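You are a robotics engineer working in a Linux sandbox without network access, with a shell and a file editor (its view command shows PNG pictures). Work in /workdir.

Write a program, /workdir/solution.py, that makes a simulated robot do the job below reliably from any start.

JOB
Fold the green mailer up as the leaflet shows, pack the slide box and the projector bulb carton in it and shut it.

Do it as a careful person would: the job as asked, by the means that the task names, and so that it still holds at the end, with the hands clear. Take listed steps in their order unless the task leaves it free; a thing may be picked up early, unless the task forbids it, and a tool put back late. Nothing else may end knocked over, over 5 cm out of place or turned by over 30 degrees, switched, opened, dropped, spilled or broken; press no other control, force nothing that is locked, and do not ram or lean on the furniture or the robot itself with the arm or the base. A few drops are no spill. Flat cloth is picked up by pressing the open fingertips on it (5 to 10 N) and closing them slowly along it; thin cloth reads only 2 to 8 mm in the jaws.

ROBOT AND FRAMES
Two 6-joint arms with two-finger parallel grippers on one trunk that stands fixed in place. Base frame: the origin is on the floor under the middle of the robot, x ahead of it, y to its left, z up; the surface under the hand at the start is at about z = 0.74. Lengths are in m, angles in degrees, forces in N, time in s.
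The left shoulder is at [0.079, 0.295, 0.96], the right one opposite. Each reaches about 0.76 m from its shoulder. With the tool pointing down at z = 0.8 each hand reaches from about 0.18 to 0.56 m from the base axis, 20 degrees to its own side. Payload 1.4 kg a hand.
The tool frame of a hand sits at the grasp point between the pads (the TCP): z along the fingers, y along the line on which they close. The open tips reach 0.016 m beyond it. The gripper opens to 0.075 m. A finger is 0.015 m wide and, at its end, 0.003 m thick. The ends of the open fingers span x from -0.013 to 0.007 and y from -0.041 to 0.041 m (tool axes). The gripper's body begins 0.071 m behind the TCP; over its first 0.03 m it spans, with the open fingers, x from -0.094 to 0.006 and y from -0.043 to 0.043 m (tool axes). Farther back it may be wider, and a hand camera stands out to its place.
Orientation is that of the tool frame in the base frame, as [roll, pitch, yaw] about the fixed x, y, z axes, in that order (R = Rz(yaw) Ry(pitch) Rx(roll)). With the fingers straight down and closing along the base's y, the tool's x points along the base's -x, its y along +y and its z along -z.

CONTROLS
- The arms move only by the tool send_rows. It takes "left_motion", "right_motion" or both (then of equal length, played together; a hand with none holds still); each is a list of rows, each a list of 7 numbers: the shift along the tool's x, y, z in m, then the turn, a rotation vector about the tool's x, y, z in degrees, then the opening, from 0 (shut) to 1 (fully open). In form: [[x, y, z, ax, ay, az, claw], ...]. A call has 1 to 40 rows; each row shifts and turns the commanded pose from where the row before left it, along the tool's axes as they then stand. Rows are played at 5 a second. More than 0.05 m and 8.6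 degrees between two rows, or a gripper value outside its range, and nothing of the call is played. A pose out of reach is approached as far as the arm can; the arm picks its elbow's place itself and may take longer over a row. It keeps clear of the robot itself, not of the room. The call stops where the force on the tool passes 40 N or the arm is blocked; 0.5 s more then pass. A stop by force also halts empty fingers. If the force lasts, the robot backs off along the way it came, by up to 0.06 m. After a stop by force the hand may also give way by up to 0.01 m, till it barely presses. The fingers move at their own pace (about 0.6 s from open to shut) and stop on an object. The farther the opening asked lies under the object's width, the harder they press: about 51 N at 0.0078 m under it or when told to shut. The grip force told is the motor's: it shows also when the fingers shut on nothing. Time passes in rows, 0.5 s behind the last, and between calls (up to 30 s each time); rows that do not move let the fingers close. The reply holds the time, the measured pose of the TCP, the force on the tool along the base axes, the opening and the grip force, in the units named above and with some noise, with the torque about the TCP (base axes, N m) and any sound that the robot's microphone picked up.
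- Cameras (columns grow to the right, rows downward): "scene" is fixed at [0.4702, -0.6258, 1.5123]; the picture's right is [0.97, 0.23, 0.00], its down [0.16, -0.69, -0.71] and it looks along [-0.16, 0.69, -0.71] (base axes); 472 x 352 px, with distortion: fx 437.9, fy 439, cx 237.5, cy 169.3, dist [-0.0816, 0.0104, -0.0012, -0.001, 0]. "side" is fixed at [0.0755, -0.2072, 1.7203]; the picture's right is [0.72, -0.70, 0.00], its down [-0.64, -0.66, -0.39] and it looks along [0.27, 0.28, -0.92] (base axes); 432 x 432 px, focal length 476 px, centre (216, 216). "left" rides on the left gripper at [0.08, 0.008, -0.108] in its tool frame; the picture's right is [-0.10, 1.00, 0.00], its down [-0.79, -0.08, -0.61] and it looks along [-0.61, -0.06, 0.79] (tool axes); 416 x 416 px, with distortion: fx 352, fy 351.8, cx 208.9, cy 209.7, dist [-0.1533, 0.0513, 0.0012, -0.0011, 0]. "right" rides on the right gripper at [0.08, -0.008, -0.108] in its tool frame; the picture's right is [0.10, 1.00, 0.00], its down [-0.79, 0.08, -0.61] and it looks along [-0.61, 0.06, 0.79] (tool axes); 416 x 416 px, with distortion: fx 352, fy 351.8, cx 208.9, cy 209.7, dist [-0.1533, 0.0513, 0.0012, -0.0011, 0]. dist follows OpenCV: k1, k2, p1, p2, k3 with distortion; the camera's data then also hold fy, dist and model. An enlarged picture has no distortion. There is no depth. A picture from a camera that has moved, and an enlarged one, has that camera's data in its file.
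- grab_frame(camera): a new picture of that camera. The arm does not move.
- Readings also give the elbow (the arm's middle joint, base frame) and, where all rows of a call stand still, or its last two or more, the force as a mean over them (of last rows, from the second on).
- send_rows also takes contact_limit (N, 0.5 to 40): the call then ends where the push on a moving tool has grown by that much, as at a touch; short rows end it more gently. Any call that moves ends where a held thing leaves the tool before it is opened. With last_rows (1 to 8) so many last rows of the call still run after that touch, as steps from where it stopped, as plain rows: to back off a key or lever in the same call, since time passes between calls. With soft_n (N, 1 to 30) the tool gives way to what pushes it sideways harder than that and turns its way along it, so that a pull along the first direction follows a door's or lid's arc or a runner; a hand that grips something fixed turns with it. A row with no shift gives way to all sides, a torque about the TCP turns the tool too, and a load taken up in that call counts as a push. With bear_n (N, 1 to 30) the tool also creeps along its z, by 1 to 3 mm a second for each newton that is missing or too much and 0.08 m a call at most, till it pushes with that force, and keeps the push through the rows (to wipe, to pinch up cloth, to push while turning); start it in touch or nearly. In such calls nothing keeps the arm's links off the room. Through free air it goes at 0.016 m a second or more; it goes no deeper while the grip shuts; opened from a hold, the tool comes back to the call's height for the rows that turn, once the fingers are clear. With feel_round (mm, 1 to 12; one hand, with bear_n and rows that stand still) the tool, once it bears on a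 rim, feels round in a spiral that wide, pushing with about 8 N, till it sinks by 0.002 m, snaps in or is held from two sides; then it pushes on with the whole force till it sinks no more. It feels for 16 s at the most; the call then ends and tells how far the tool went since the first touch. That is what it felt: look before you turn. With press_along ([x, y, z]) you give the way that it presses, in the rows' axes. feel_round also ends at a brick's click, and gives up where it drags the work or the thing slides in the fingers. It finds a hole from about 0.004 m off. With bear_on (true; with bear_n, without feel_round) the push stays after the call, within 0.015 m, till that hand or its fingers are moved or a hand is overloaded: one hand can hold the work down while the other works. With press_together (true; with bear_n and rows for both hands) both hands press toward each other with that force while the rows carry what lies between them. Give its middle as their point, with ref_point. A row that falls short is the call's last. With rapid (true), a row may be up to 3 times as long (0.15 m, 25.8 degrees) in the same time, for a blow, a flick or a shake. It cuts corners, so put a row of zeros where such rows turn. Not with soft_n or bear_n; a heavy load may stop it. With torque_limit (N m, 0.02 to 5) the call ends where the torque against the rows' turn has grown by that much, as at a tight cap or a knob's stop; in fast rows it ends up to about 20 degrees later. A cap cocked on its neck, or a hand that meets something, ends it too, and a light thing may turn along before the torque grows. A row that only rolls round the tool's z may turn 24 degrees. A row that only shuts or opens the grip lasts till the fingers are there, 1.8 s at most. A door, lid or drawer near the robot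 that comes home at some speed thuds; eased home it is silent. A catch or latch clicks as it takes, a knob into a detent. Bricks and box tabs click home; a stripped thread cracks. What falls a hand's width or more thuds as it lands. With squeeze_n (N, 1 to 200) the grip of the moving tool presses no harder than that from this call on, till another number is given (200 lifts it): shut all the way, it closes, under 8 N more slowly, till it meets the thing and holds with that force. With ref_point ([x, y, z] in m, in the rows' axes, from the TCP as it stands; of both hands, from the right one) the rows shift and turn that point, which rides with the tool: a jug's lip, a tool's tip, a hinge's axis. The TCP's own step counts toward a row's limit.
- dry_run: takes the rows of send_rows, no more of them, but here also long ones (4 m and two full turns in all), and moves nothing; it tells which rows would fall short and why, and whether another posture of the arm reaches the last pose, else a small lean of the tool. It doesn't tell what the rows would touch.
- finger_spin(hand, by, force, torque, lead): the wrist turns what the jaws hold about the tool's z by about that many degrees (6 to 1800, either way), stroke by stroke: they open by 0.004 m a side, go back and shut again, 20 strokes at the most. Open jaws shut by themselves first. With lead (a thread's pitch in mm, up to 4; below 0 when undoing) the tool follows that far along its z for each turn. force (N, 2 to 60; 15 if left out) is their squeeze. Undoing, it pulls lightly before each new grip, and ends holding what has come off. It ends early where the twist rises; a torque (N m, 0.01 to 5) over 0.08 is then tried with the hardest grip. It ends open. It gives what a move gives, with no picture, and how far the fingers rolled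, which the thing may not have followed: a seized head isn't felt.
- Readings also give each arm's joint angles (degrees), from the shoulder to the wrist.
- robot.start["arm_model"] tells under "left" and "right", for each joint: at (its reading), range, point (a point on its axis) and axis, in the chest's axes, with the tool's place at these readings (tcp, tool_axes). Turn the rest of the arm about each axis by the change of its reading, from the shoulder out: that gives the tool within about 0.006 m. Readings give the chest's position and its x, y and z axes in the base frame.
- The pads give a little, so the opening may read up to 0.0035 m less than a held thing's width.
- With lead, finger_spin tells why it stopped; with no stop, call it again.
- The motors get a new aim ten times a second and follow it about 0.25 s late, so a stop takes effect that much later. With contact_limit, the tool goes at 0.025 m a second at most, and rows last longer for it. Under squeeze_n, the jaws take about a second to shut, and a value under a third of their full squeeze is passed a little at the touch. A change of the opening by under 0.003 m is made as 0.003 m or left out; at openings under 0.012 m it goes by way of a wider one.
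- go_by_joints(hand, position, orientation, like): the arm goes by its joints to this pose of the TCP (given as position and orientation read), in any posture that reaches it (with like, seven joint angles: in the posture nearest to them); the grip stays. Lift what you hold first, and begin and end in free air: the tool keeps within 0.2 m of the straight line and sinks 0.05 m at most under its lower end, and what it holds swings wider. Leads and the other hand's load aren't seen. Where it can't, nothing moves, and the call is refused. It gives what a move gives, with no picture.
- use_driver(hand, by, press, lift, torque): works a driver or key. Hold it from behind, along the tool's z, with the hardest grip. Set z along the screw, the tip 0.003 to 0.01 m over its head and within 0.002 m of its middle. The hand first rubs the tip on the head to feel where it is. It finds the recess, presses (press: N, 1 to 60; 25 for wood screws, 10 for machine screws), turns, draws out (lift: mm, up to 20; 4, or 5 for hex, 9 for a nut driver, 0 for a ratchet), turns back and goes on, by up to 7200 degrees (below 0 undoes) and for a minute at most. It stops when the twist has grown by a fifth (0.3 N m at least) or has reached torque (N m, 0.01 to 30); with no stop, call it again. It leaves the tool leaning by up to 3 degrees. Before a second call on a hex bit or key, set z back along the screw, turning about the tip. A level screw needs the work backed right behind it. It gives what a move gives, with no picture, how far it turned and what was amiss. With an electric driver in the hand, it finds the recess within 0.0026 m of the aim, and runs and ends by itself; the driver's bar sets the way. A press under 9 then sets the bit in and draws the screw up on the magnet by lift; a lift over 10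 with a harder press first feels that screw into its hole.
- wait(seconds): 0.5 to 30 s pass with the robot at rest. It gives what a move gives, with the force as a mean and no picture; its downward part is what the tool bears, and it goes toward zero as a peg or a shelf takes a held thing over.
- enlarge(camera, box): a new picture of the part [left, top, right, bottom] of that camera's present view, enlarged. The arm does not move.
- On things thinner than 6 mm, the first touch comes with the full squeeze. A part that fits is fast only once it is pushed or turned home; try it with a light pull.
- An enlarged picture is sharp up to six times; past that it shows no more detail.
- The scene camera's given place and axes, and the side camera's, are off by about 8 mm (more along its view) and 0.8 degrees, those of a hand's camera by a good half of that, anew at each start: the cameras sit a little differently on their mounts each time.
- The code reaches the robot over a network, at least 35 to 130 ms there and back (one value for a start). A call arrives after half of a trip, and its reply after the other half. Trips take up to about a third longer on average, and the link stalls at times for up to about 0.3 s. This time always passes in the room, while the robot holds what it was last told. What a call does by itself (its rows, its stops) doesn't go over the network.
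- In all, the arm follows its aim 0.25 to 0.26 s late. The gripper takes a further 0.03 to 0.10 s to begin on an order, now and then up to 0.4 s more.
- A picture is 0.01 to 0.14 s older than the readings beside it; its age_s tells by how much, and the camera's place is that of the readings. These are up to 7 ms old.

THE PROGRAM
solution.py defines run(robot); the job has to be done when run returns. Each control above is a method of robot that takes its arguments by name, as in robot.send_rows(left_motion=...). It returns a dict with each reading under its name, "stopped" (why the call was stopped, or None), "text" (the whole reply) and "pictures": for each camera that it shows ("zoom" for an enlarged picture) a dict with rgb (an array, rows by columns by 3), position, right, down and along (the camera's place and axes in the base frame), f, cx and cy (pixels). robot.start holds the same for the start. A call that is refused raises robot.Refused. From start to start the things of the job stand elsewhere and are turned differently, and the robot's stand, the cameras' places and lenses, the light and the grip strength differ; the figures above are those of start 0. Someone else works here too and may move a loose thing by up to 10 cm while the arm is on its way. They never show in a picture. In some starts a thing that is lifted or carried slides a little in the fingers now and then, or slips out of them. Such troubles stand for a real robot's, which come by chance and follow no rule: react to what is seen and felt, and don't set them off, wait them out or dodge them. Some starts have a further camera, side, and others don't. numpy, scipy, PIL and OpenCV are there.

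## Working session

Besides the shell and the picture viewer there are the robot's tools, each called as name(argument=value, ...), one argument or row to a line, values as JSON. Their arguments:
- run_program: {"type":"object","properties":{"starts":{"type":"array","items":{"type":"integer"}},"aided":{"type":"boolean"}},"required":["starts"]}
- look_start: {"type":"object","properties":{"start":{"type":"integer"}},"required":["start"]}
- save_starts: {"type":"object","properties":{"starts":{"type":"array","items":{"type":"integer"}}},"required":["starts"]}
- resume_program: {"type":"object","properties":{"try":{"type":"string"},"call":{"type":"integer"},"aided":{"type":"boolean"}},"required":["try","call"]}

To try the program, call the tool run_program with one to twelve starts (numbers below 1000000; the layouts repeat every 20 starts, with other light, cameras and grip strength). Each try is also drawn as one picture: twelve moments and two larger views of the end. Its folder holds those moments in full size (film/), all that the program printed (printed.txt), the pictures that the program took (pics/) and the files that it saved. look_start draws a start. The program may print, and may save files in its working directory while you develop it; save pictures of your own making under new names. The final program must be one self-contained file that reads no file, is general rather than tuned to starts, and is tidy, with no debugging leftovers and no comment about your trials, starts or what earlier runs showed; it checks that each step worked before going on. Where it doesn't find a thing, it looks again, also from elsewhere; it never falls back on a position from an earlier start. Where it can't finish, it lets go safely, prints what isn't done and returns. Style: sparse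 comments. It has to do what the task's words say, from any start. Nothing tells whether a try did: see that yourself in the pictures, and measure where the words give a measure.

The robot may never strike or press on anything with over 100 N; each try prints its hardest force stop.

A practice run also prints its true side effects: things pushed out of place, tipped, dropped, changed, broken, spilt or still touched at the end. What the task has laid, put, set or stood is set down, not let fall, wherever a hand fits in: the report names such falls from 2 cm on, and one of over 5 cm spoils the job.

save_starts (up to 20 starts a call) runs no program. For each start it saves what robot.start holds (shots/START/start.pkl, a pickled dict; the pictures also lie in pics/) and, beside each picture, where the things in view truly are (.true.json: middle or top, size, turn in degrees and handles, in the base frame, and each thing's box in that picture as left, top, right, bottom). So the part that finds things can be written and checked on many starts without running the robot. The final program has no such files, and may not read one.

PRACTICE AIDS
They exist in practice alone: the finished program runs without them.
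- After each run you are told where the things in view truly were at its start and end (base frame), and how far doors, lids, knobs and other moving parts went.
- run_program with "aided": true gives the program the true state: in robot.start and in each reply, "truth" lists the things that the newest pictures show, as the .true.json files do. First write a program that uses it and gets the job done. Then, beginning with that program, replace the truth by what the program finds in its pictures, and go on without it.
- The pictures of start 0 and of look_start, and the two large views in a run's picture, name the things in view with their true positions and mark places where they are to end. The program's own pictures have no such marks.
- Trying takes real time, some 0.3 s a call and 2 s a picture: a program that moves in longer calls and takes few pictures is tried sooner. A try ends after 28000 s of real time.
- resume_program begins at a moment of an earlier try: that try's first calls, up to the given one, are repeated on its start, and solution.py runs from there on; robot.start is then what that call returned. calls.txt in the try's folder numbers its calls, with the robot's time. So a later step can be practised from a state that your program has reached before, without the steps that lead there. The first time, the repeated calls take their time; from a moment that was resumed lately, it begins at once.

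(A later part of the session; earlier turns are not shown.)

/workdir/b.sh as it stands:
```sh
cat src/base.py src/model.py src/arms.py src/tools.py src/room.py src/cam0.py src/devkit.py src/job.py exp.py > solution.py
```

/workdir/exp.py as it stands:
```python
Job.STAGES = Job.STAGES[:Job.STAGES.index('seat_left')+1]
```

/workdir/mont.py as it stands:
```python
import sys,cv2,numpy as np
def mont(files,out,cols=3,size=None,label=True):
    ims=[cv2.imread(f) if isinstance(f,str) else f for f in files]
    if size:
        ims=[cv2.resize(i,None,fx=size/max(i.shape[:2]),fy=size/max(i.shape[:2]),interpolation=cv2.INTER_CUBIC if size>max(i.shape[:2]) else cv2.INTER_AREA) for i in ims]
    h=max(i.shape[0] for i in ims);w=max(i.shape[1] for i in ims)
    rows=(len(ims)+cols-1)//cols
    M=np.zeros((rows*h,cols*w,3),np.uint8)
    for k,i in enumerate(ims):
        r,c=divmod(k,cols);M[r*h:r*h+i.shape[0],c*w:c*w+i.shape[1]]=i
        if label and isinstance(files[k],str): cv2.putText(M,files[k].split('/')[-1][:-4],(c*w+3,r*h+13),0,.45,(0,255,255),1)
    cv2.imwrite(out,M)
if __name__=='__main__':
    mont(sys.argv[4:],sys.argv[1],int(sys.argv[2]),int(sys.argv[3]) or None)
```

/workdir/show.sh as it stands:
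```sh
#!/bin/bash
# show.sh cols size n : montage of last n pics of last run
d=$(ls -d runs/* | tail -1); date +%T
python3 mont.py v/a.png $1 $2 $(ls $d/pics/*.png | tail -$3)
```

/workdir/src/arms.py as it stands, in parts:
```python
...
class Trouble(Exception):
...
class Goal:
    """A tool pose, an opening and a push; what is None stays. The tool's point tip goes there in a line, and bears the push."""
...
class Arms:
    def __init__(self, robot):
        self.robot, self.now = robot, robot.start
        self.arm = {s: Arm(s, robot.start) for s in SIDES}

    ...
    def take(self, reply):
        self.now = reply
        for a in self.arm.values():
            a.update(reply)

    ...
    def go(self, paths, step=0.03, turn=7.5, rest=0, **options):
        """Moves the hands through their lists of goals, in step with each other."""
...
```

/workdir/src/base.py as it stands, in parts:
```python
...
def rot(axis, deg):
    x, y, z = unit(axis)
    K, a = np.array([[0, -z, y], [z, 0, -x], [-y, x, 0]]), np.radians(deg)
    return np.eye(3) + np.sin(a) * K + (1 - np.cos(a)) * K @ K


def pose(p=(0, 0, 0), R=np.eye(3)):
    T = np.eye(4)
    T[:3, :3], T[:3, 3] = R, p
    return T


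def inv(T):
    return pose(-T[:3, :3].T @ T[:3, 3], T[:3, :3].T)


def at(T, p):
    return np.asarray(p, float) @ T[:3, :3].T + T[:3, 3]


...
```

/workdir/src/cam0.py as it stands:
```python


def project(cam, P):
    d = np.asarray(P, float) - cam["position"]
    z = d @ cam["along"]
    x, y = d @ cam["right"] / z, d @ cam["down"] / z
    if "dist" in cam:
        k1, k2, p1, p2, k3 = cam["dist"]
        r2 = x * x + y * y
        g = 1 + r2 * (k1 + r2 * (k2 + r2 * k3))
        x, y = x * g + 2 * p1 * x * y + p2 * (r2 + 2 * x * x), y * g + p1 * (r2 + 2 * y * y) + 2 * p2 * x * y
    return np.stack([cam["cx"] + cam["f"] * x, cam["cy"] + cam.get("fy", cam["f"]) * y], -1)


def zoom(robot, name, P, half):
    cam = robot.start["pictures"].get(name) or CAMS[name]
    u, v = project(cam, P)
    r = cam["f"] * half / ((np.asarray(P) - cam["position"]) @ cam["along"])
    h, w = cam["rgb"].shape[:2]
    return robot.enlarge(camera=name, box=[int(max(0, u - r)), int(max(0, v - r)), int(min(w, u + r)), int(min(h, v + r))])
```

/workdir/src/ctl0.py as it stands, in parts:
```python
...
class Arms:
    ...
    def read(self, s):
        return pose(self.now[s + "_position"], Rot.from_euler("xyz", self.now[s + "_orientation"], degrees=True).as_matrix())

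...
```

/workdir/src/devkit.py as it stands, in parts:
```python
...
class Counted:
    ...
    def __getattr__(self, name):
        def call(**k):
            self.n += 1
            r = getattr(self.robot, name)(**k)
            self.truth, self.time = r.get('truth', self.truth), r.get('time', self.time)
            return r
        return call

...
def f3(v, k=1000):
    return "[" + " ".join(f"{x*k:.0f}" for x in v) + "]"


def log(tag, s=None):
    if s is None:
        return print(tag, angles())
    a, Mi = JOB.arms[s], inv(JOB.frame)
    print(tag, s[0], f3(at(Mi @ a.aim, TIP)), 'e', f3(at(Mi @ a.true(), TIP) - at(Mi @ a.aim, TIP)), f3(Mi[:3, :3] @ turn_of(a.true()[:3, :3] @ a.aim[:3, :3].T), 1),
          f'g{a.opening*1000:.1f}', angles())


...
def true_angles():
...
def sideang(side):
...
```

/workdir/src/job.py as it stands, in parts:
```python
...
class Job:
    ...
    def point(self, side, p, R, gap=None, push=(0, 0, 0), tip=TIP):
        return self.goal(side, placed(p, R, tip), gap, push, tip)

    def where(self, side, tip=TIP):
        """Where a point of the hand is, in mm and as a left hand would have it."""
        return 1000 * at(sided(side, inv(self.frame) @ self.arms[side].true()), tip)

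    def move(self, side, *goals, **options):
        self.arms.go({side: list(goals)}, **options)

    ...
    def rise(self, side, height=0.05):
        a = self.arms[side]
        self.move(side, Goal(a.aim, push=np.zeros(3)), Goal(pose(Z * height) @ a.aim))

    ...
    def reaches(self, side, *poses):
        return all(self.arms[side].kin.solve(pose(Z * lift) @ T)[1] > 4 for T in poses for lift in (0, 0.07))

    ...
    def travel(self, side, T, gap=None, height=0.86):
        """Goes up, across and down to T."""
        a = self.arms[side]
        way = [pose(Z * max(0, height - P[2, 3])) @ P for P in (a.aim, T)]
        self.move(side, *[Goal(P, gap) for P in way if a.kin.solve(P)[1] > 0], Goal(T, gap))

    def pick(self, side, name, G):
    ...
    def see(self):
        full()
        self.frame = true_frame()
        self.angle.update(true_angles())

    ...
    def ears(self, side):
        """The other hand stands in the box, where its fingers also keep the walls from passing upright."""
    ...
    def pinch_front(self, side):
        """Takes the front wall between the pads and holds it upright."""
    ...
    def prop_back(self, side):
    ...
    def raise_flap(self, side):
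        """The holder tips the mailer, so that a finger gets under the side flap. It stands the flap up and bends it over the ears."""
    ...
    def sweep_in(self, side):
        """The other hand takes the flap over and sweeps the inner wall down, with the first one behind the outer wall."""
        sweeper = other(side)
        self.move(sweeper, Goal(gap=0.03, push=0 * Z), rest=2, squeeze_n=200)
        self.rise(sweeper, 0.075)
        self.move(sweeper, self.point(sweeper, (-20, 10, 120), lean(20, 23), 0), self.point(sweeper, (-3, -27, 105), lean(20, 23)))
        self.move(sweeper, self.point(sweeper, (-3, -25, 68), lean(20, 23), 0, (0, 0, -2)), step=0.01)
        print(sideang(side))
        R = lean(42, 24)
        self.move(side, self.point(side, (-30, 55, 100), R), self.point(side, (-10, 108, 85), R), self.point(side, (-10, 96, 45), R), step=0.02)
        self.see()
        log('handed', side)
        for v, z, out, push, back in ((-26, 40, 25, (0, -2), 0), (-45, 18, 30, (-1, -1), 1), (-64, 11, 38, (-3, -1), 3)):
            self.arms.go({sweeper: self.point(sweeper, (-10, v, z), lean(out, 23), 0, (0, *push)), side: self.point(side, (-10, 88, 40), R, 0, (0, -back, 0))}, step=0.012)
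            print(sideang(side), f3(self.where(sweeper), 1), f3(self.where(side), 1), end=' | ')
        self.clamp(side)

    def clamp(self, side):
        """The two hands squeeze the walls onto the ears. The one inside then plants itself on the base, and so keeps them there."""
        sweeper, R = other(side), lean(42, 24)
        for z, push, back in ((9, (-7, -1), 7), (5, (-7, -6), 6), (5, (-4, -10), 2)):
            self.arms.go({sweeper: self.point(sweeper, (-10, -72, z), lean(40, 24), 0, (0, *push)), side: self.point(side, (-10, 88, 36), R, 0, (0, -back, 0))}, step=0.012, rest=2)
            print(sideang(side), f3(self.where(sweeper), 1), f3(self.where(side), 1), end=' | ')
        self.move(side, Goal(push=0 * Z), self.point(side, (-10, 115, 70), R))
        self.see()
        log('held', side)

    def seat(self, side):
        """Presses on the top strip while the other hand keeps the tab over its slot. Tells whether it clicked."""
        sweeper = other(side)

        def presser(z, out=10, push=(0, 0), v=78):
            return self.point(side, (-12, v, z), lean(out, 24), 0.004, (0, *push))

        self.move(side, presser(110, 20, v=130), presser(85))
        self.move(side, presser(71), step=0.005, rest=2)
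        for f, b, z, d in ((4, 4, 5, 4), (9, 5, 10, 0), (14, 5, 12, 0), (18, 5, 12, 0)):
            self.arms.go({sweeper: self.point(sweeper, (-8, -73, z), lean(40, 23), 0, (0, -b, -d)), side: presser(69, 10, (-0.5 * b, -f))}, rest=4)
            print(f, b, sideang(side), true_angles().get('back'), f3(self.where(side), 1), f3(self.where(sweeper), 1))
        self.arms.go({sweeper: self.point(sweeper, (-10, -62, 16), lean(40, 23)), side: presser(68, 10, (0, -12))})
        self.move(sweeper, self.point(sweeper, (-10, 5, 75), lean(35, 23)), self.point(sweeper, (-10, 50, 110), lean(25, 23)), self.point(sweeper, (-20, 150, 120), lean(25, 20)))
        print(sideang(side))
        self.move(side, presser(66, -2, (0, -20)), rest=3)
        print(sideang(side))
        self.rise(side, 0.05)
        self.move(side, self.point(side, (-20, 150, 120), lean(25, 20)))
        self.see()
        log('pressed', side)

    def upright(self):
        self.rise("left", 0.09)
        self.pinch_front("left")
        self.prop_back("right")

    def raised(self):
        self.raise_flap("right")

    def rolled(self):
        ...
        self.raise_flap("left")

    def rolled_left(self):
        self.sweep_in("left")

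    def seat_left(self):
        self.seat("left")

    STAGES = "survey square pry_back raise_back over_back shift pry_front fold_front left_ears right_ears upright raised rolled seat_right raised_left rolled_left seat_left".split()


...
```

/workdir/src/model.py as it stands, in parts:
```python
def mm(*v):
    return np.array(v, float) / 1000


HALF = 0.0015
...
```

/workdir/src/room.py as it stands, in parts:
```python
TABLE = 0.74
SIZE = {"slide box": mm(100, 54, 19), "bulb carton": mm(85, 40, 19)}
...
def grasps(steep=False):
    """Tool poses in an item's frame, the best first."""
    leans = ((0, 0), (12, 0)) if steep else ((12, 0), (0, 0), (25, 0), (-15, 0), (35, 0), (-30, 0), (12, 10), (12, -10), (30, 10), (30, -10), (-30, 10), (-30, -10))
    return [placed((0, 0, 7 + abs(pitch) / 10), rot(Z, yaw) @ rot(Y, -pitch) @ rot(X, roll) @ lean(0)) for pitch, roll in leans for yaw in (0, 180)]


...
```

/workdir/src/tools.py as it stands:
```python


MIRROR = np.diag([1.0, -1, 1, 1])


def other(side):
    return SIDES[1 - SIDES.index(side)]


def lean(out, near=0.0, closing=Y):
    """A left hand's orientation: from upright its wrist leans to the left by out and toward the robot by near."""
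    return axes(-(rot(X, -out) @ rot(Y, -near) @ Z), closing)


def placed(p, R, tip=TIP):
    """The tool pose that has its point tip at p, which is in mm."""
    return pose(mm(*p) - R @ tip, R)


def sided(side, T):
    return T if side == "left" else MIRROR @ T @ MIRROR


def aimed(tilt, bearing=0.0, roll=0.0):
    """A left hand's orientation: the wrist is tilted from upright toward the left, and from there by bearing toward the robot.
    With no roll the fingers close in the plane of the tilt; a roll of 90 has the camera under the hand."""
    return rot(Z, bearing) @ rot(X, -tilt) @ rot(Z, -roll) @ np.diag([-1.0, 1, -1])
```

resume_program(
  try="102_start18",
  call=265,
  aided=true,
)

```text
start 18: the program ran to its end; ended at 481 s after 121 calls; force stops 0; side effects: none; picture: runs/104_start18/film.png
truly, at the start (base frame, m): green mailer middle [0.336, -0.103, 0.741], turned -91.0 degrees; slide box middle [0.49, 0.253, 0.749], turned -8.0 degrees; green mailer inside top [0.34, -0.103, 0.743], turned -91.0 degrees; projector bulb carton middle [0.543, -0.367, 0.749], turned -74.0 degrees; pump strainer middle [0.375, 0.65, 0.904], turned -90.0 degrees; pump housing middle [0.384, 0.642, 0.869], turned -90.0 degrees; pump gasket middle [0.375, 0.65, 0.841], turned -90.0 degrees; scrap tray middle [0.45, 0.415, 0.754], turned -90.0 degrees; worn impeller middle [0.27, 0.46, 0.753], turned -90.0 degrees; pump motor middle [0.375, 0.65, 0.828], turned -90.0 degrees; knurled panel nut middle [0.26, -0.551, 0.755], turned -90.0 degrees; knurled panel nut middle [0.26, -0.609, 0.755], turned -90.0 degrees; cartridge fuse middle [0.321, -0.58, 0.761], turned -90.0 degrees; cartridge fuse middle [0.369, -0.58, 0.761], turned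 -90.0 degrees; fuse parts board middle [0.35, -0.58, 0.752], turned -90.0 degrees; main plug middle [0.44, -0.58, 0.772], turned -90.0 degrees
truly, at the end (base frame, m): green mailer middle [0.382, 0.067, 0.741], turned -96.0 degrees; slide box middle [0.461, 0.286, 0.749], turned -1.0 degrees; green mailer inside top [0.386, 0.067, 0.743], turned -96.0 degrees; projector bulb carton middle [0.543, -0.367, 0.749], turned -74.0 degrees; green mailer left lid wing middle [0.448, 0.157, 0.856], turned to -0.9 degrees (shut 90.0, open 0.0); green mailer left inner wall middle [0.391, 0.16, 0.812], turned to 47.5 degrees (shut 90.0, open 0.0); green mailer lid middle [0.439, 0.062, 0.856], turned to -1.4 degrees (shut 90.0, open 0.0); green mailer left wall top middle [0.394, 0.19, 0.796], turned to 56.0 degrees (shut 90.0, open 0.0); green mailer tuck flap middle [0.444, 0.062, 0.935], turned to -0.8 degrees (shut 90.0, open 0.0); green mailer left back ear middle [0.42, 0.145, 0.773], turned to 88.6 degrees (shut 90.0, open 0.0); green mailer left outer wall middle [0.392, 0.171, 0.767], turned to 51.4 degrees (shut 90.0, open 0.0); green mailer back wall middle [0.435, 0.062, 0.774], turned to 88.1 degrees (shut 90.0, open 0.0); green mailer front wall middle [0.33, 0.072, 0.774], turned to 88.3 degrees (shut 90.0, open 0.0); green mailer right lid wing middle [0.43, -0.033, 0.856], turned to -1.3 degrees (shut 90.0, open 0.0); green mailer right wall top middle [0.375, -0.012, 0.806], turned to 92.7 degrees (shut 90.0, open 0.0); green mailer right inner wall middle [0.375, -0.009, 0.775], turned to 86.7 degrees (shut 90.0, open 0.0)
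truly, parts that move: green mailer right inner wall turns from 90 (shut) to 0 (open) degrees: 108.6 at the start, 85.2 to 108.6 on the way, 86.7 at the end; green mailer right front ear turns from 90 (shut) to 0 (open) degrees: 89.5 at the start, 89.4 to 90 on the way, 89.4 at the end; green mailer right outer wall turns from 90 (shut) to 0 (open) degrees: 89.9 at the start, 89.6 to 90.4 on the way, 89.6 at the end; green mailer right wall top turns from 90 (shut) to 0 (open) degrees: 71.5 at the start, 71.5 to 94.2 on the way, 92.7 at the end; green mailer front wall turns from 90 (shut) to 0 (open) degrees: 85.3 at the start, 85.2 to 89.5 on the way, 88.3 at the end; green mailer back wall turns from 90 (shut) to 0 (open) degrees: 81.3 at the start, 81.3 to 90.2 on the way, 88.1 at the end; green mailer right lid wing turns from 90 (shut) to 0 (open) degrees: 0.1 at the start, -1.3 to 0.1 on the way, -1.3 at the end; green mailer left front ear turns from 90 (shut) to 0 (open) degrees: 97.2 at the start, 88.4 to 97.2 on the way, 88.5 at the end
ick'] 88.0 [-13 75 69] [-16 -73 8]
14 5 90.4 82.3 98.0 88.0 [-11 74 70] [-16 -73 8]
18 5 90.4 83.3 97.0 88.0 [-11 74 70] [-16 -74 8]
90.4 85.5 93.9
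90.4 94.2 85.2
pressed r [-20 -149 120] e [1 1 1] [0 -0 -0] g4.0 Lbaea=97 Lfrea=97 Lliwi=-1 li=-1 Rbaea=90 Rfrea=90 Rin=85 Rou=90 Rto=94 | [0.405, -0.007, 0.741] y-3 t0
== seat_right done at call 295, t=410
pinched r [-55 -40 44] e [0 -1 -1] [-0 0 -0] g2.7 ba=89 fr=89 Lfrea=97 Lliwi=-1 Rbaea=89 Rfrea=89 Rin=86 Rou=90 Rto=94 | [0.408, -0.008, 0.745] y-3 t3
upright r [-56 -39 44] e [2 -1 -1] [-0 -0 -0] g2.7 ba=89 fr=89 Lfrea=97 Lliwi=-1 Rbaea=89 Rfrea=89 Rin=86 Rou=90 Rto=94 | [0.408, -0.008, 0.742] y-3 t0
tipped l [-29 234 7] e [-1 -1 2] [-0 -0 0] g0.0 ba=89 fr=89 Lfrea=97 Rbaea=89 Rfrea=89 Rin=86 Rou=90 Rto=94 | [0.407, -0.009, 0.75] y-3 t6
under l [-34 208 11] e [-0 2 -1] [0 -0 0] g0.0 ba=89 fr=89 Lfrea=97 Lin=5 Lou=9 Lto=6 Rfrea=89 Rin=86 Rou=90 Rto=94 | [0.407, -0.014, 0.741] y-4 t0
stood l [-30 94 118] e [-0 -3 2] [-1 -0 -0] g0.0 ba=89 fr=90 Lbaea=97 Lfrea=97 Lin=6 Lliwi=-1 Lou=84 Lto=7 Rbaea=89 Rfrea=89 Rin=86 Rou=90 Rto=94 | [0.407, -0.014, 0.742] y-4 t0
90.5 6.9 6.2 | 90.6 13.7 11.8 | 90.6 25.4 13.9 | 90.6 39.9 13.9 | 90.6 55.3 13.6 | 90.5 71.8 12.4 | raised l [-30 34 78] e [-2 2 -1] [0 0 0] g0.0 ba=89 fr=89 Lbaea=97 Lfrea=97 Lin=12 Lliwi=-1 Lou=90 Lto=72 Rbaea=89 Rfrea=89 Rin=86 Rou=90 Rto=94 | [0.407, -0.014, 0.742] y-4 t0
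== raised_left done at call 336, t=437
90.5 85.6 9.8
handed l [-10 97 45] e [-1 -1 2] [-0 -0 -0] g0.0 ba=88 fr=89 Lbaea=97 Lfrea=97 Lin=10 Lliwi=-1 Lou=90 Lto=86 li=-2 Rin=86 Rou=90 Rto=94 | [0.407, -0.015, 0.741] y-4 t0
90.5 99.0 18.1 [-9 -24 40] [-11 89 42] | 90.5 99.0 44.7 [-11 -44 18] [-10 89 41] | 90.4 98.6 60.8 [-12 -58 10] [-12 87 41] | 90.5 81.3 84.7 [-8 -66 10] [-9 87 41] | 90.5 80.7 85.7 [-9 -67 6] [-9 87 40] | 90.3 80.7 85.8 [-7 -68 7] [-7 89 40] | held l [-14 116 70] e [-2 -0 1] [0 0 -0] g0.0 ba=88 fr=89 Lbaea=91 Lfrea=91 Lin=83 Lliwi=-1 Lou=89 Lto=84 li=-1 Rin=86 Rou=90 Rto=94 | [0.411, -0.016, 0.741] y-4 t0
== rolled_left done at call 364, t=460
4 4 87.2 76.3 65.7 88.5 [-23 74 61] [-14 -80 11]
9 5 84.3 67.9 60.1 88.5 [-29 77 54] [-14 -87 18]
14 5 82.8 65.3 58.9 88.5 [-30 79 50] [-15 -87 19]
18 5 82.8 65.3 58.9 88.5 [-31 79 49] [-15 -88 19]
83.0 57.3 70.1
51.9 56.2 47.6
pressed l [12 70 120] e [-1 0 2] [-0 0 -0] g3.6 ba=88 fr=88 Lbaea=89 Lfrea=88 Lin=48 Lliwi=-1 Lou=51 Lto=56 li=-1 Rliwi=-1 Rto=93 tu=-1 | [0.382, 0.067, 0.741] y-6 t0
== seat_left done at call 386, t=481
```

```bash
cd /workdir; python3 - <<'E'
s=open('src/job.py').read()
old=s[s.index("        for z, push, back in ((9, (-7, -1), 7)"):s.index("        self.move(side, Goal(push=0 * Z), self.point(side, (-10, 115, 70), R))")]
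new='''        for z, push, back in ((11, (-6, 0), 6), (11, (-10, 0), 10), (11, (-13, 0), 13), (5, (-7, -6), 6), (5, (-4, -10), 2)):
            self.arms.go({sweeper: self.point(sweeper, (-10, -72, z), lean(40, 24), 0, (0, *push)), side: self.point(side, (-10, 88, 22), R, 0, (0, -back, 0))}, step=0.012, rest=2)
            print(sideang(side), f3(self.where(sweeper), 1), f3(self.where(side), 1), end=' | ')
'''
s=s.replace(old,new)
open('src/job.py','w').write(s)
E
sh b.sh
```

```text
(no output)
```

resume_program(
  try="104_start18",
  call=336,
  aided=true,
)

```text
start 18: the program ran to its end; ended at 485 s after 54 calls; force stops 0; side effects: none; picture: runs/105_start18/film.png
truly, at the start (base frame, m): green mailer middle [0.336, -0.103, 0.741], turned -91.0 degrees; slide box middle [0.49, 0.253, 0.749], turned -8.0 degrees; green mailer inside top [0.34, -0.103, 0.743], turned -91.0 degrees; projector bulb carton middle [0.543, -0.367, 0.749], turned -74.0 degrees; pump strainer middle [0.375, 0.65, 0.904], turned -90.0 degrees; pump housing middle [0.384, 0.642, 0.869], turned -90.0 degrees; pump gasket middle [0.375, 0.65, 0.841], turned -90.0 degrees; scrap tray middle [0.45, 0.415, 0.754], turned -90.0 degrees; worn impeller middle [0.27, 0.46, 0.753], turned -90.0 degrees; pump motor middle [0.375, 0.65, 0.828], turned -90.0 degrees; knurled panel nut middle [0.26, -0.551, 0.755], turned -90.0 degrees; knurled panel nut middle [0.26, -0.609, 0.755], turned -90.0 degrees; cartridge fuse middle [0.321, -0.58, 0.761], turned -90.0 degrees; cartridge fuse middle [0.369, -0.58, 0.761], turned -90.0 degrees; fuse parts board middle [0.35, -0.58, 0.752], turned -90.0 degrees; main plug middle [0.44, -0.58, 0.772], turned -90.0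 degrees
truly, at the end (base frame, m): green mailer middle [0.395, 0.026, 0.741], turned -108.0 degrees; slide box middle [0.461, 0.286, 0.749], turned -1.0 degrees; green mailer inside top [0.399, 0.025, 0.743], turned -108.0 degrees; projector bulb carton middle [0.543, -0.367, 0.749], turned -74.0 degrees; green mailer left wall top middle [0.419, 0.103, 0.807], turned to 82.9 degrees (shut 90.0, open 0.0); green mailer left lid wing middle [0.476, 0.101, 0.856], turned to -0.9 degrees (shut 90.0, open 0.0); green mailer left front ear middle [0.391, 0.111, 0.773], turned to 89.5 degrees (shut 90.0, open 0.0); green mailer left inner wall middle [0.418, 0.099, 0.776], turned to 96.4 degrees (shut 90.0, open 0.0); green mailer left outer wall middle [0.42, 0.106, 0.774], turned to 89.6 degrees (shut 90.0, open 0.0); green mailer right lid wing middle [0.418, -0.082, 0.856], turned to 0.1 degrees (shut 90.0, open 0.0); green mailer left back ear middle [0.447, 0.094, 0.773], turned to 89.5 degrees (shut 90.0, open 0.0); green mailer lid middle [0.447, 0.01, 0.856], turned to -1.4 degrees (shut 90.0, open 0.0); green mailer front wall middle [0.345, 0.042, 0.774], turned to 89.2 degrees (shut 90.0, open 0.0); green mailer tuck flap middle [0.45, 0.008, 0.935], turned to -1.0 degrees (shut 90.0, open 0.0); green mailer right wall top middle [0.37, -0.05, 0.806], turned to 93.0 degrees (shut 90.0, open 0.0); green mailer back wall middle [0.444, 0.01, 0.774], turned to 89.1 degrees (shut 90.0, open 0.0)
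truly, parts that move: green mailer right inner wall turns from 90 (shut) to 0 (open) degrees: 108.6 at the start, 85.2 to 108.6 on the way, 86.3 at the end; green mailer right front ear turns from 90 (shut) to 0 (open) degrees: 89.5 at the start, 89.4 to 90 on the way, 89.4 at the end; green mailer right outer wall turns from 90 (shut) to 0 (open) degrees: 89.9 at the start, 89.6 to 90.4 on the way, 89.6 at the end; green mailer right wall top turns from 90 (shut) to 0 (open) degrees: 71.5 at the start, 71.5 to 94.2 on the way, 93 at the end; green mailer front wall turns from 90 (shut) to 0 (open) degrees: 85.3 at the start, 85.2 to 89.5 on the way, 89.2 at the end; green mailer back wall turns from 90 (shut) to 0 (open) degrees: 81.3 at the start, 81.3 to 90.2 on the way, 89.1 at the end; green mailer right lid wing turns from 90 (shut) to 0 (open) degrees: 0.1 at the start, 0.1 to 0.1 on the way, 0.1 at the end; green mailer left front ear turns from 90 (shut) to 0 (open) degrees: 97.2 at the start, 89.4 to 97.2 on the way, 89.5 at the end
90.5 85.4 10.1
handed l [-10 97 45] e [-2 -0 2] [-0 -0 0] g0.0 ba=89 fr=89 Lbaea=97 Lfrea=97 Lin=10 Lliwi=-1 Lou=90 Lto=86 li=-2 Rfrea=89 Rin=86 Rou=90 Rto=94 | [0.407, -0.015, 0.741] y-4 t0
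90.5 98.9 18.0 [-9 -24 40] [-11 90 41] | 90.5 99.0 44.0 [-11 -43 18] [-11 89 40] | 90.4 98.6 60.8 [-12 -59 10] [-12 88 41] | 89.1 84.6 81.9 [-9 -67 12] [-8 87 28] | 90.3 71.1 108.9 [-10 -76 17] [-9 82 30] | 90.3 71.8 108.3 [-12 -76 16] [-10 81 30] | 90.4 80.8 99.5['heard: click'] [-12 -75 7] [-11 81 27] | 89.7 80.8 99.5 [-9 -76 7] [-10 83 26] | held l [-10 123 70] e [-0 -1 2] [-0 -0 0] g0.0 ba=89 fr=90 Lbaea=90 Lfrea=90 Lin=100 Lliwi=-1 Lou=90 Lto=81 li=-1 Rin=86 Rou=90 Rto=94 | [0.409, -0.023, 0.741] y-3 t0
== rolled_left done at call 368, t=463
4 4 89.6 81.2 98.1 89.3 [-22 74 62] [-15 -83 7]
9 5 89.6 81.6 97.7 89.2 [-29 76 55] [-16 -88 13]
14 5 89.6 82.3 97.0 89.0 [-38 82 45] [-16 -88 18]
18 5 89.6 82.3 97.0 89.0 [-38 82 44] [-15 -90 22]
89.6 82.4 96.9
89.6 82.9 96.4
pressed l [-30 97 120] e [-2 -0 2] [-0 -0 0] g3.6 ba=89 fr=89 Lbaea=90 Lfrea=90 Lin=96 Lliwi=-1 Lou=90 Lto=83 li=-1 Rto=93 tu=-1 | [0.395, 0.026, 0.741] y-18 t0
== seat_left done at call 390, t=485
```

```bash
cd /workdir; python3 - <<'E'
s=open('src/job.py').read()
a=s.index("        self.clamp(side)\n\n    def clamp"); b=s.index("    STAGES =")
s=s[:a]+'''
    def clamp(self, side):
        """The two hands squeeze the walls onto the ears. The one inside then draws its wall down and plants itself on the base."""
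        sweeper, R = other(side), lean(42, 24)
        for z, push, back in ((11, (-6, 0), 6), (11, (-10, 0), 10), (11, (-12, 0), 12), (5, (-8, -6), 8), (5, (-4, -10), 2)):
            self.arms.go({sweeper: self.point(sweeper, (-10, -72, z), lean(40, 24), 0, (0, *push)), side: self.point(side, (-10, 88, 22), R, 0, (0, -back, 0))}, step=0.012, rest=2)
            print(sideang(side), f3(self.where(sweeper), 1), f3(self.where(side), 1), end=' | ')
        self.move(side, Goal(push=0 * Z), self.point(side, (-10, 115, 70), R))
        self.see()
        log('held', side)

    def presser(self, side, z, out=10, push=(0, 0), v=78):
        return self.point(side, (-12, v, z), lean(out, 24), 0.004, (0, *push))

    def seat(self, side):
        """Presses on the top strip while the other hand keeps the tab over its slot."""
        sweeper, clicks = other(side), self.arms.clicks
        self.move(side, self.presser(side, 110, 20, v=130), self.presser(side, 85))
        self.move(side, self.presser(side, 71), self.presser(side, 69, 10, (0, -6)), step=0.005, rest=2)
        for f, b, z, d in ((6, 4, 5, 4), (10, 5, 10, 0), (14, 5, 12, 0), (18, 5, 12, 0), (18, 1, 12, 0)):
            self.arms.go({sweeper: self.point(sweeper, (-8, -73, z), lean(40, 23), 0, (0, -b, -d)), side: self.presser(side, 69, 10, (-0.5 * b, -f))}, rest=4)
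            print(f, b, sideang(side), true_angles().get('back'), f3(self.where(side), 1), f3(self.where(sweeper), 1))
            if self.arms.clicks > clicks:
                break
        self.arms.go({sweeper: self.point(sweeper, (-10, -72, 5), lean(40, 24), 0, (0, -2, -10)), side: self.presser(side, 69, 10, (0, -6))})
        self.move(side, self.presser(side, 70), self.presser(side, 90), self.presser(side, 110, 20, v=130))
        self.see()

    def latch(self, side):
        sweeper, clicks = other(side), self.arms.clicks
        for _ in range(3):
            self.clamp(side)
            if self.arms.clicks == clicks:
                if self.angle["back"] < 87:
                    self.prop_back(side)
                self.seat(side)
            if self.arms.clicks > clicks:
                break
            self.move(side, self.point(side, (-10, 110, 70), lean(42, 24), 0), self.point(side, (-10, 90, 22), lean(42, 24)), step=0.015)
        else:
            raise Trouble(f"the {side} tab does not click into its slot")
        self.move(sweeper, self.point(sweeper, (-10, -72, 5), lean(40, 24), 0, (0, 0, -6)), self.point(sweeper, (-10, -62, 16), lean(40, 23)))
        self.move(sweeper, self.point(sweeper, (-10, -10, 80), lean(35, 23)), self.point(sweeper, (-10, 50, 110), lean(25, 23)), self.point(sweeper, (-20, 150, 120), lean(25, 20)))
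        self.see()
        log('latched')
        self.move(side, self.presser(side, 110, 20, v=110), self.presser(side, 85, 0))
        self.move(side, self.presser(side, 70, 0), self.presser(side, 67, 0, (0, -18)), step=0.005, rest=3)
        print(sideang(side))
        self.rise(side, 0.05)
        self.move(side, self.point(side, (-20, 150, 120), lean(25, 20)))
        self.see()
        log('pressed', side)

    def upright(self):
        self.rise("left", 0.09)
        self.pinch_front("left")
        self.prop_back("right")

    def raised(self):
        self.raise_flap("right")

    def rolled(self):
        self.sweep_in("right")

    def seat_right(self):
        self.latch("right")

    def raised_left(self):
        self.pinch_front("right")
        self.raise_flap("left")

    def rolled_left(self):
        self.sweep_in("left")

    def seat_left(self):
        self.latch("left")

'''+s[b:]
open('src/job.py','w').write(s)
s=open('src/arms.py').read()
s=s.replace("self.robot, self.now = robot, robot.start\n","self.robot, self.now, self.clicks = robot, robot.start, 0\n")
s=s.replace("        self.now = reply\n","        self.now = reply\n        self.clicks += \"click\" in reply[\"text\"]\n")
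open('src/arms.py','w').write(s)
s=open('src/devkit.py').read()
s=s.replace("            return r\n        return call","            if name in ('grab_frame', 'enlarge') and 'heard' in r['text']: print('HEARD in', name, r['text'][-80:])\n            return r\n        return call")
open('src/devkit.py','w').write(s)
E
sh b.sh
```

```text
(no output)
```

resume_program(
  try="104_start18",
  call=336,
  aided=true,
)

```text
start 18: the program ran to its end; ended at 477 s after 48 calls; force stops 0; side effects: none; picture: runs/106_start18/film.png
truly, at the start (base frame, m): green mailer middle [0.336, -0.103, 0.741], turned -91.0 degrees; slide box middle [0.49, 0.253, 0.749], turned -8.0 degrees; green mailer inside top [0.34, -0.103, 0.743], turned -91.0 degrees; projector bulb carton middle [0.543, -0.367, 0.749], turned -74.0 degrees; pump strainer middle [0.375, 0.65, 0.904], turned -90.0 degrees; pump housing middle [0.384, 0.642, 0.869], turned -90.0 degrees; pump gasket middle [0.375, 0.65, 0.841], turned -90.0 degrees; scrap tray middle [0.45, 0.415, 0.754], turned -90.0 degrees; worn impeller middle [0.27, 0.46, 0.753], turned -90.0 degrees; pump motor middle [0.375, 0.65, 0.828], turned -90.0 degrees; knurled panel nut middle [0.26, -0.551, 0.755], turned -90.0 degrees; knurled panel nut middle [0.26, -0.609, 0.755], turned -90.0 degrees; cartridge fuse middle [0.321, -0.58, 0.761], turned -90.0 degrees; cartridge fuse middle [0.369, -0.58, 0.761], turned -90.0 degrees; fuse parts board middle [0.35, -0.58, 0.752], turned -90.0 degrees; main plug middle [0.44, -0.58, 0.772], turned -90.0 degrees
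truly, at the end (base frame, m): green mailer middle [0.412, -0.024, 0.742], turned -93.0 degrees; slide box middle [0.461, 0.286, 0.749], turned -1.0 degrees; green mailer inside top [0.416, -0.024, 0.743], turned -93.0 degrees; projector bulb carton middle [0.543, -0.367, 0.749], turned -74.0 degrees; green mailer left lid wing middle [0.472, 0.069, 0.856], turned to -1.0 degrees (shut 90.0, open 0.0); green mailer left wall top middle [0.417, 0.056, 0.806], turned to 95.0 degrees (shut 90.0, open 0.0); green mailer right lid wing middle [0.461, -0.123, 0.856], turned to 0.1 degrees (shut 90.0, open 0.0); green mailer right wall top middle [0.408, -0.104, 0.806], turned to 93.8 degrees (shut 90.0, open 0.0); green mailer left outer wall middle [0.417, 0.059, 0.774], turned to 89.6 degrees (shut 90.0, open 0.0); green mailer left inner wall middle [0.417, 0.052, 0.774], turned to 84.4 degrees (shut 90.0, open 0.0); green mailer right outer wall middle [0.408, -0.107, 0.774], turned to 89.6 degrees (shut 90.0, open 0.0); green mailer right front ear middle [0.379, -0.102, 0.773], turned to 89.4 degrees (shut 90.0, open 0.0); green mailer right inner wall middle [0.408, -0.1, 0.774], turned to 85.6 degrees (shut 90.0, open 0.0); green mailer left back ear middle [0.446, 0.054, 0.773], turned to 89.5 degrees (shut 90.0, open 0.0); green mailer right back ear middle [0.437, -0.106, 0.773], turned to 89.4 degrees (shut 90.0, open 0.0); green mailer lid middle [0.466, -0.027, 0.856], turned to -0.9 degrees (shut 90.0, open 0.0)
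truly, parts that move: green mailer left inner wall turns from 90 (shut) to 0 (open) degrees: 11.6 at the start, 9.6 to 107.4 on the way, 84.4 at the end; green mailer left wall top turns from 90 (shut) to 0 (open) degrees: 72.6 at the start, 72.6 to 99 on the way, 95 at the end; green mailer front wall turns from 90 (shut) to 0 (open) degrees: 89.4 at the start, 89.4 to 89.5 on the way, 89.4 at the end; green mailer right wall top turns from 90 (shut) to 0 (open) degrees: 93.9 at the start, 93.8 to 93.9 on the way, 93.8 at the end; green mailer right inner wall turns from 90 (shut) to 0 (open) degrees: 85.5 at the start, 85.5 to 85.6 on the way, 85.6 at the end; green mailer left front ear turns from 90 (shut) to 0 (open) degrees: 97.1 at the start, 89.5 to 97.1 on the way, 89.5 at the end; green mailer right outer wall turns from 90 (shut) to 0 (open) degrees: 89.6 at the start, 89.6 to 89.6 on the way, 89.6 at the end; green mailer left outer wall turns from 90 (shut) to 0 (open) degrees: 90.5 at the start, 89.1 to 90.5 on the way, 89.6 at the end
90.5 85.6 9.8
handed l [-10 97 45] e [-2 -1 2] [-0 0 -0] g0.0 ba=88 fr=89 Lbaea=97 Lfrea=97 Lin=10 Lliwi=-1 Lou=90 Lto=86 li=-2 Rin=86 Rou=90 Rto=94 | [0.407, -0.015, 0.741] y-4 t0
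90.5 98.9 18.3 [-9 -25 40] [-10 89 41] | 90.5 99.0 44.9 [-11 -44 18] [-11 89 41] | 90.4 98.6 60.8 [-11 -59 11] [-11 88 40] | == rolled_left done at call 353, t=453
89.1 84.9 81.4 [-8 -67 12] [-8 88 27] | 90.3 72.8 107.4 [-11 -77 16] [-10 82 29] | 90.3 73.3 106.9 [-12 -76 15] [-10 81 29] | 90.4 81.1 99.2['heard: click'] [-12 -75 6] [-12 81 28] | 89.7 81.1 99.2 [-9 -76 7] [-11 83 26] | held l [-10 123 70] e [-2 -1 1] [-0 -0 -0] g0.0 ba=89 fr=90 Lfrea=90 Lin=99 Lliwi=-1 Lou=90 Lto=81 li=-1 Rin=86 Rou=90 Rto=94 | [0.409, -0.023, 0.741] y-3 t0
latched ba=89 fr=89 Lbaea=90 Lfrea=90 Lin=98 Lliwi=-1 Lou=90 Lto=81 li=-1 Rbaea=89 Rfrea=89 Rin=86 Rou=90 Rto=94 | [0.412, -0.024, 0.741] y-3 t0
89.6 95.0 84.3
pressed l [-20 150 120] e [-0 0 2] [-0 0 0] g3.6 Lbaea=90 Lfrea=90 Lin=84 Lliwi=-1 Lou=90 Lto=95 li=-1 Rbaea=89 Rfrea=89 Rin=86 Rou=90 Rto=94 | [0.412, -0.024, 0.742] y-3 t0
== seat_left done at call 384, t=477
```

```bash
cd /workdir; ./show.sh 2 480 4; ls start0/pics; cat runs/106_start18/calls.txt | tail -3
```

```text
02:34:07
000_left.json
000_left.png
000_right.json
000_right.png
000_scene.json
000_scene.png
000_side.json
000_side.png
382 475.9 s grab_frame
383 476.1 s enlarge
384 477.2 s wait
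```

View /workdir/v/a.png

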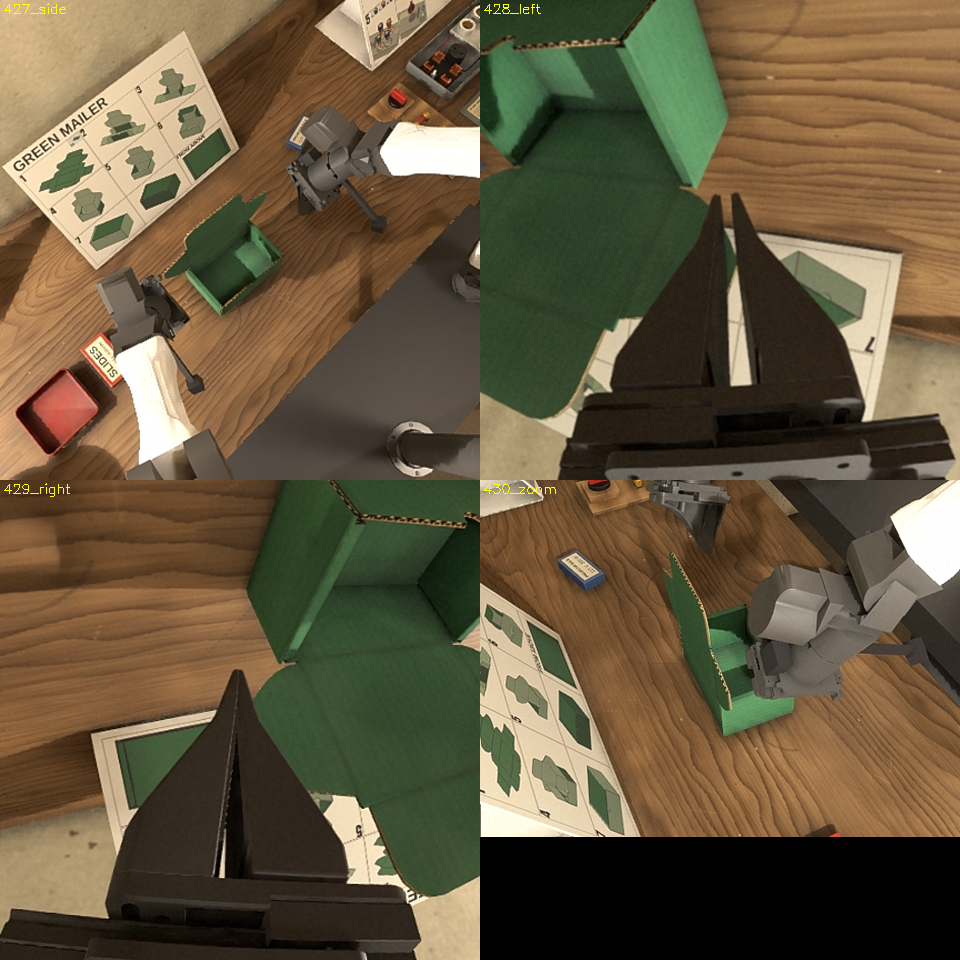

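```bash
cd /workdir; python3 - <<'E'
s=open('src/job.py').read()
s=s.replace("    STAGES =",'''    def stow(self, name, floor):
        """Sets an item down in the box, with the hand tipped back a little to stay off the lid."""
        side = "left" if self.item[name][1, 3] > self.frame[1, 3] else "right"
        sign, width = (1 if side == "left" else -1), SIZE[name][1]

        def spot(yaw, u=5, v=0, z=0):
            return self.frame @ pose(mm(u, sign * v, z + 3) + floor * Z, rot(Y, -7) @ rot(Z, yaw))

        yaw, G = next(((yaw, G) for G in grasps(True) for yaw in (90, -90) if self.reaches(side, self.item[name] @ G, spot(yaw) @ G)), (0, None))
        if G is None:
            raise Trouble(f"the {name} is out of reach")
        self.move(other(side), self.point(other(side), (-30, 230, 130), lean(15, 10)))
        self.pick(side, name, G)
        over = 80 - 1000 * floor
        self.travel(side, spot(yaw, -30, 220, over) @ G, height=0.8)
        self.move(side, Goal(spot(yaw, -30, 30, over) @ G), Goal(spot(yaw, -12, 0, over) @ G), Goal(spot(yaw, -10, 0, over - 25) @ G), step=0.02)
        self.see()
        self.move(side, Goal(spot(yaw, 3, 0, 10) @ G), step=0.012)
        self.move(side, Goal(spot(yaw) @ G, push=-2 * Z), step=0.004, rest=2)
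        self.see()
        log('put', side)
        self.move(side, Goal(gap=self.arms[side].opening + 0.006, push=np.zeros(3)), rest=3, squeeze_n=200)
        self.move(side, Goal(spot(yaw, 2, 0, 15) @ G), step=0.005)
        self.move(side, Goal(spot(yaw, -10, 0, over - 20) @ G), Goal(spot(yaw, -25, 0, over + 10) @ G), Goal(spot(yaw, -30, 200, over + 20) @ G), step=0.02)
        self.see()
        log('stowed', side)
        print([(t['name'], f3(at(inv(self.frame), t['centre'])), t['yaw'], t['tilt']) for t in RB.truth if t['name'].endswith(name)])

    def pack(self):
        self.item = {n: pose([*t["centre"][:2], TABLE], rot(Z, t["yaw"])) for n in SIZE for t in self.look_items() if t["name"].endswith(n)}
        self.stow("slide box", HALF)
        self.stow("bulb carton", HALF + SIZE["slide box"][2])

    def look_items(self):
        self.see()
        return RB.truth

    STAGES =''').replace('seat_left".split()','seat_left pack".split()')
open('src/job.py','w').write(s)
s=open('src/room.py').read()
s=s.replace("7 + abs(pitch) / 10","9 + abs(pitch) / 10")
open('src/room.py','w').write(s)
E
echo "" > exp.py; sh b.sh
```

```text
(no output)
```

resume_program(
  try="106_start18",
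  call=384,
  aided=true,
)

```text
start 18: the program ran to its end; ended at 540 s after 55 calls; force stops 0; side effects: none; picture: runs/107_start18/film.png
truly, at the start (base frame, m): green mailer middle [0.336, -0.103, 0.741], turned -91.0 degrees; slide box middle [0.49, 0.253, 0.749], turned -8.0 degrees; green mailer inside top [0.34, -0.103, 0.743], turned -91.0 degrees; projector bulb carton middle [0.543, -0.367, 0.749], turned -74.0 degrees; pump strainer middle [0.375, 0.65, 0.904], turned -90.0 degrees; pump housing middle [0.384, 0.642, 0.869], turned -90.0 degrees; pump gasket middle [0.375, 0.65, 0.841], turned -90.0 degrees; scrap tray middle [0.45, 0.415, 0.754], turned -90.0 degrees; worn impeller middle [0.27, 0.46, 0.753], turned -90.0 degrees; pump motor middle [0.375, 0.65, 0.828], turned -90.0 degrees; knurled panel nut middle [0.26, -0.551, 0.755], turned -90.0 degrees; knurled panel nut middle [0.26, -0.609, 0.755], turned -90.0 degrees; cartridge fuse middle [0.321, -0.58, 0.761], turned -90.0 degrees; cartridge fuse middle [0.369, -0.58, 0.761], turned -90.0 degrees; fuse parts board middle [0.35, -0.58, 0.752], turned -90.0 degrees; main plug middle [0.44, -0.58, 0.772], turned -90.0 degrees
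truly, at the end (base frame, m): green mailer middle [0.412, -0.024, 0.741], turned -93.0 degrees; slide box middle [0.416, -0.026, 0.752], turned -94.0 degrees; green mailer inside top [0.416, -0.024, 0.743], turned -93.0 degrees; projector bulb carton middle [0.415, -0.034, 0.771], turned 87.0 degrees; green mailer right lid wing middle [0.461, -0.123, 0.856], turned to 0.1 degrees (shut 90.0, open 0.0); green mailer right wall top middle [0.408, -0.104, 0.806], turned to 93.7 degrees (shut 90.0, open 0.0); green mailer right outer wall middle [0.408, -0.107, 0.774], turned to 89.6 degrees (shut 90.0, open 0.0); green mailer right front ear middle [0.379, -0.102, 0.773], turned to 89.4 degrees (shut 90.0, open 0.0); green mailer left lid wing middle [0.471, 0.069, 0.856], turned to -1.0 degrees (shut 90.0, open 0.0); green mailer right inner wall middle [0.408, -0.1, 0.774], turned to 85.7 degrees (shut 90.0, open 0.0); green mailer left wall top middle [0.417, 0.056, 0.806], turned to 94.9 degrees (shut 90.0, open 0.0); green mailer left outer wall middle [0.417, 0.059, 0.774], turned to 89.6 degrees (shut 90.0, open 0.0); green mailer left front ear middle [0.388, 0.058, 0.773], turned to 89.4 degrees (shut 90.0, open 0.0); green mailer left inner wall middle [0.417, 0.052, 0.774], turned to 84.5 degrees (shut 90.0, open 0.0); green mailer lid middle [0.466, -0.027, 0.856], turned to -0.8 degrees (shut 90.0, open 0.0); green mailer front wall middle [0.361, -0.021, 0.774], turned to 89.3 degrees (shut 90.0, open 0.0)
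truly, parts that move: green mailer left inner wall turns from 90 (shut) to 0 (open) degrees: 11.6 at the start, 9.6 to 107.4 on the way, 84.5 at the end; green mailer left wall top turns from 90 (shut) to 0 (open) degrees: 72.6 at the start, 72.6 to 99 on the way, 94.9 at the end; green mailer front wall turns from 90 (shut) to 0 (open) degrees: 89.4 at the start, 89.3 to 89.5 on the way, 89.3 at the end; green mailer right wall top turns from 90 (shut) to 0 (open) degrees: 93.9 at the start, 93.7 to 93.9 on the way, 93.7 at the end; green mailer right inner wall turns from 90 (shut) to 0 (open) degrees: 85.5 at the start, 85.5 to 85.7 on the way, 85.7 at the end; green mailer left front ear turns from 90 (shut) to 0 (open) degrees: 97.1 at the start, 89.4 to 97.1 on the way, 89.4 at the end; green mailer right outer wall turns from 90 (shut) to 0 (open) degrees: 89.6 at the start, 89.6 to 89.6 on the way, 89.6 at the end; green mailer left outer wall turns from 90 (shut) to 0 (open) degrees: 90.5 at the start, 89.1 to 90.5 on the way, 89.6 at the end
picked l [33 312 7] e [-3 0 -0] [0 0 0] g53.6 Lbaea=90 Lin=84 Lliwi=-1 Lou=90 Lto=95 Rbaea=89 Rfrea=89 Rin=86 Rou=90 Rto=94 | [0.412, -0.024, 0.742] y-3 t0
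put l [4 -0 13] e [-4 -1 6] [0 1 0] g53.6 ba=89 fr=89 Lin=84 Lliwi=-1 Lou=90 Lto=95 li=-1 Rfrea=89 Rin=86 Rou=90 Rto=94 | [0.412, -0.024, 0.741] y-3 t0
stowed l [-31 200 112] e [-2 0 3] [-0 -0 -0] g59.6 ba=89 fr=89 Lin=84 Lliwi=-1 Lou=90 Lto=95 li=-1 Rbaea=89 Rfrea=89 Rin=86 Rou=90 Rto=94 | [0.412, -0.024, 0.742] y-3 t0
[('slide box', '[4 -2 10]', -94.0, 0)]
picked r [149 -336 7] e [1 -0 -1] [-0 -0 -0] g39.0 ba=89 fr=89 Lin=84 Lliwi=-1 Lou=90 Lto=95 li=-1 | [0.412, -0.024, 0.742] y-3 t0
put r [4 -0 32] e [-3 -0 -1] [0 1 -0] g39.0 ba=89 fr=89 Lin=84 Lliwi=-1 Lou=90 Lto=95 li=-1 Rin=86 Rou=90 Rto=94 | [0.412, -0.024, 0.741] y-3 t0
stowed r [-31 -200 112] e [1 0 2] [0 -0 -0] g45.1 ba=89 fr=89 Lfrea=89 Lin=84 Lliwi=-1 Lou=90 Lto=95 li=-1 Rfrea=89 Rin=86 Rou=90 Rto=94 | [0.412, -0.024, 0.741] y-3 t0
[('projector bulb carton', '[4 -10 29]', 87.0, 0)]
== pack done at call 439, t=540
```

```bash
cd /workdir; cat opt.py; cat d9.py | head -30
```

```text
exec(open('/workdir/clr.py').read()); exec(open('/workdir/src/tools.py').read())
from scipy.optimize import minimize
def pad(g): return np.array([0,g/2,.016])
def score(par,p,ang,gap,tip,frames,ok,side='left',full=False):
    R=aimed(*par); worst=1e9; why=None
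    for i,M in enumerate(frames):
        T=M@sided(side,placed(p,R,tip))
        if i==0:
            P,q,m=body(side,T,gap); d=dists(P,M,ang)
            for (a,b),v in d.items():
                if a=='tip' and b!='table' and not b.endswith('wing'): continue
                if a in('finger','tip') and b in ok: v+=ok[b]
                if v<worst: worst,why=v,(a,b)
        else: q,m=K[side].solve(T)
        if m<worst: worst,why=m,('ik',i,q.round().astype(int).tolist())
    return (worst,why) if full else -worst
def best(p,ang,gap,tip,frames,ok,starts,cap=12,side='left'):
    out=[]
    for s in starts:
        f=lambda x:max(score(x,p,ang,gap,tip,frames,ok,side),-cap)+.01*np.abs(x-s).sum()
        r=minimize(f,s,method='Nelder-Mead',options=dict(initial_simplex=np.array(s)+np.r_[[[0,0,0]],np.eye(3)*12],maxfev=90))
        out.append((r.fun,r.x))
    x=min(out,key=lambda o:o[0])[1]; w,why=score(x,p,ang,gap,tip,frames,ok,side,True)
    return f"{x.round().astype(int).tolist()} {w:.0f} {why}"
def behind(th,r,v,off=5):
    c,s=np.cos(np.radians(th)),np.sin(np.radians(th))
    return (51.7+r*c+off*s,v,r*s-off*c)
exec(open('/workdir/opt.py').read())
M=pose([.40,-.01,.7415])
def P(side,p,R,tip=TIP): return M@sided(side,placed(p,R,tip))
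E={'back':86,'front':86,'left back ear':90,'left front ear':90,'right back ear':90,'right front ear':90}
R=rot(X,-35)@rot(Y,-6)@rot(Z,85)@lean(0)
for side in ('right','left'):
  h=other(side)
  if side=='left': E.update({'right outer':90,'right top':90,'right inner':90})
  for (v,z),(hv,hz,out),A in (((150,50),(38,5,8),(42,2,20)),((72,80),(38,5,8),(92,12,35)),((64,66),(38,5,8),(92,70,40)),((64,66),(-15,70,15),(92,70,40)),((64,66),(-32,42,20),(90,75,50)),((64,66),(-72,24,20),(90,90,90))):
    a=dict(E); a.update(dict(zip([side+' outer',side+' top',side+' inner'],A)))
    report(str((v,z,hv,hz)),M,a,{side:(P(side,(-12,v,z),R),0),h:(P(h,(-13,hv,hz),lean(out,22)),0)},9)
```

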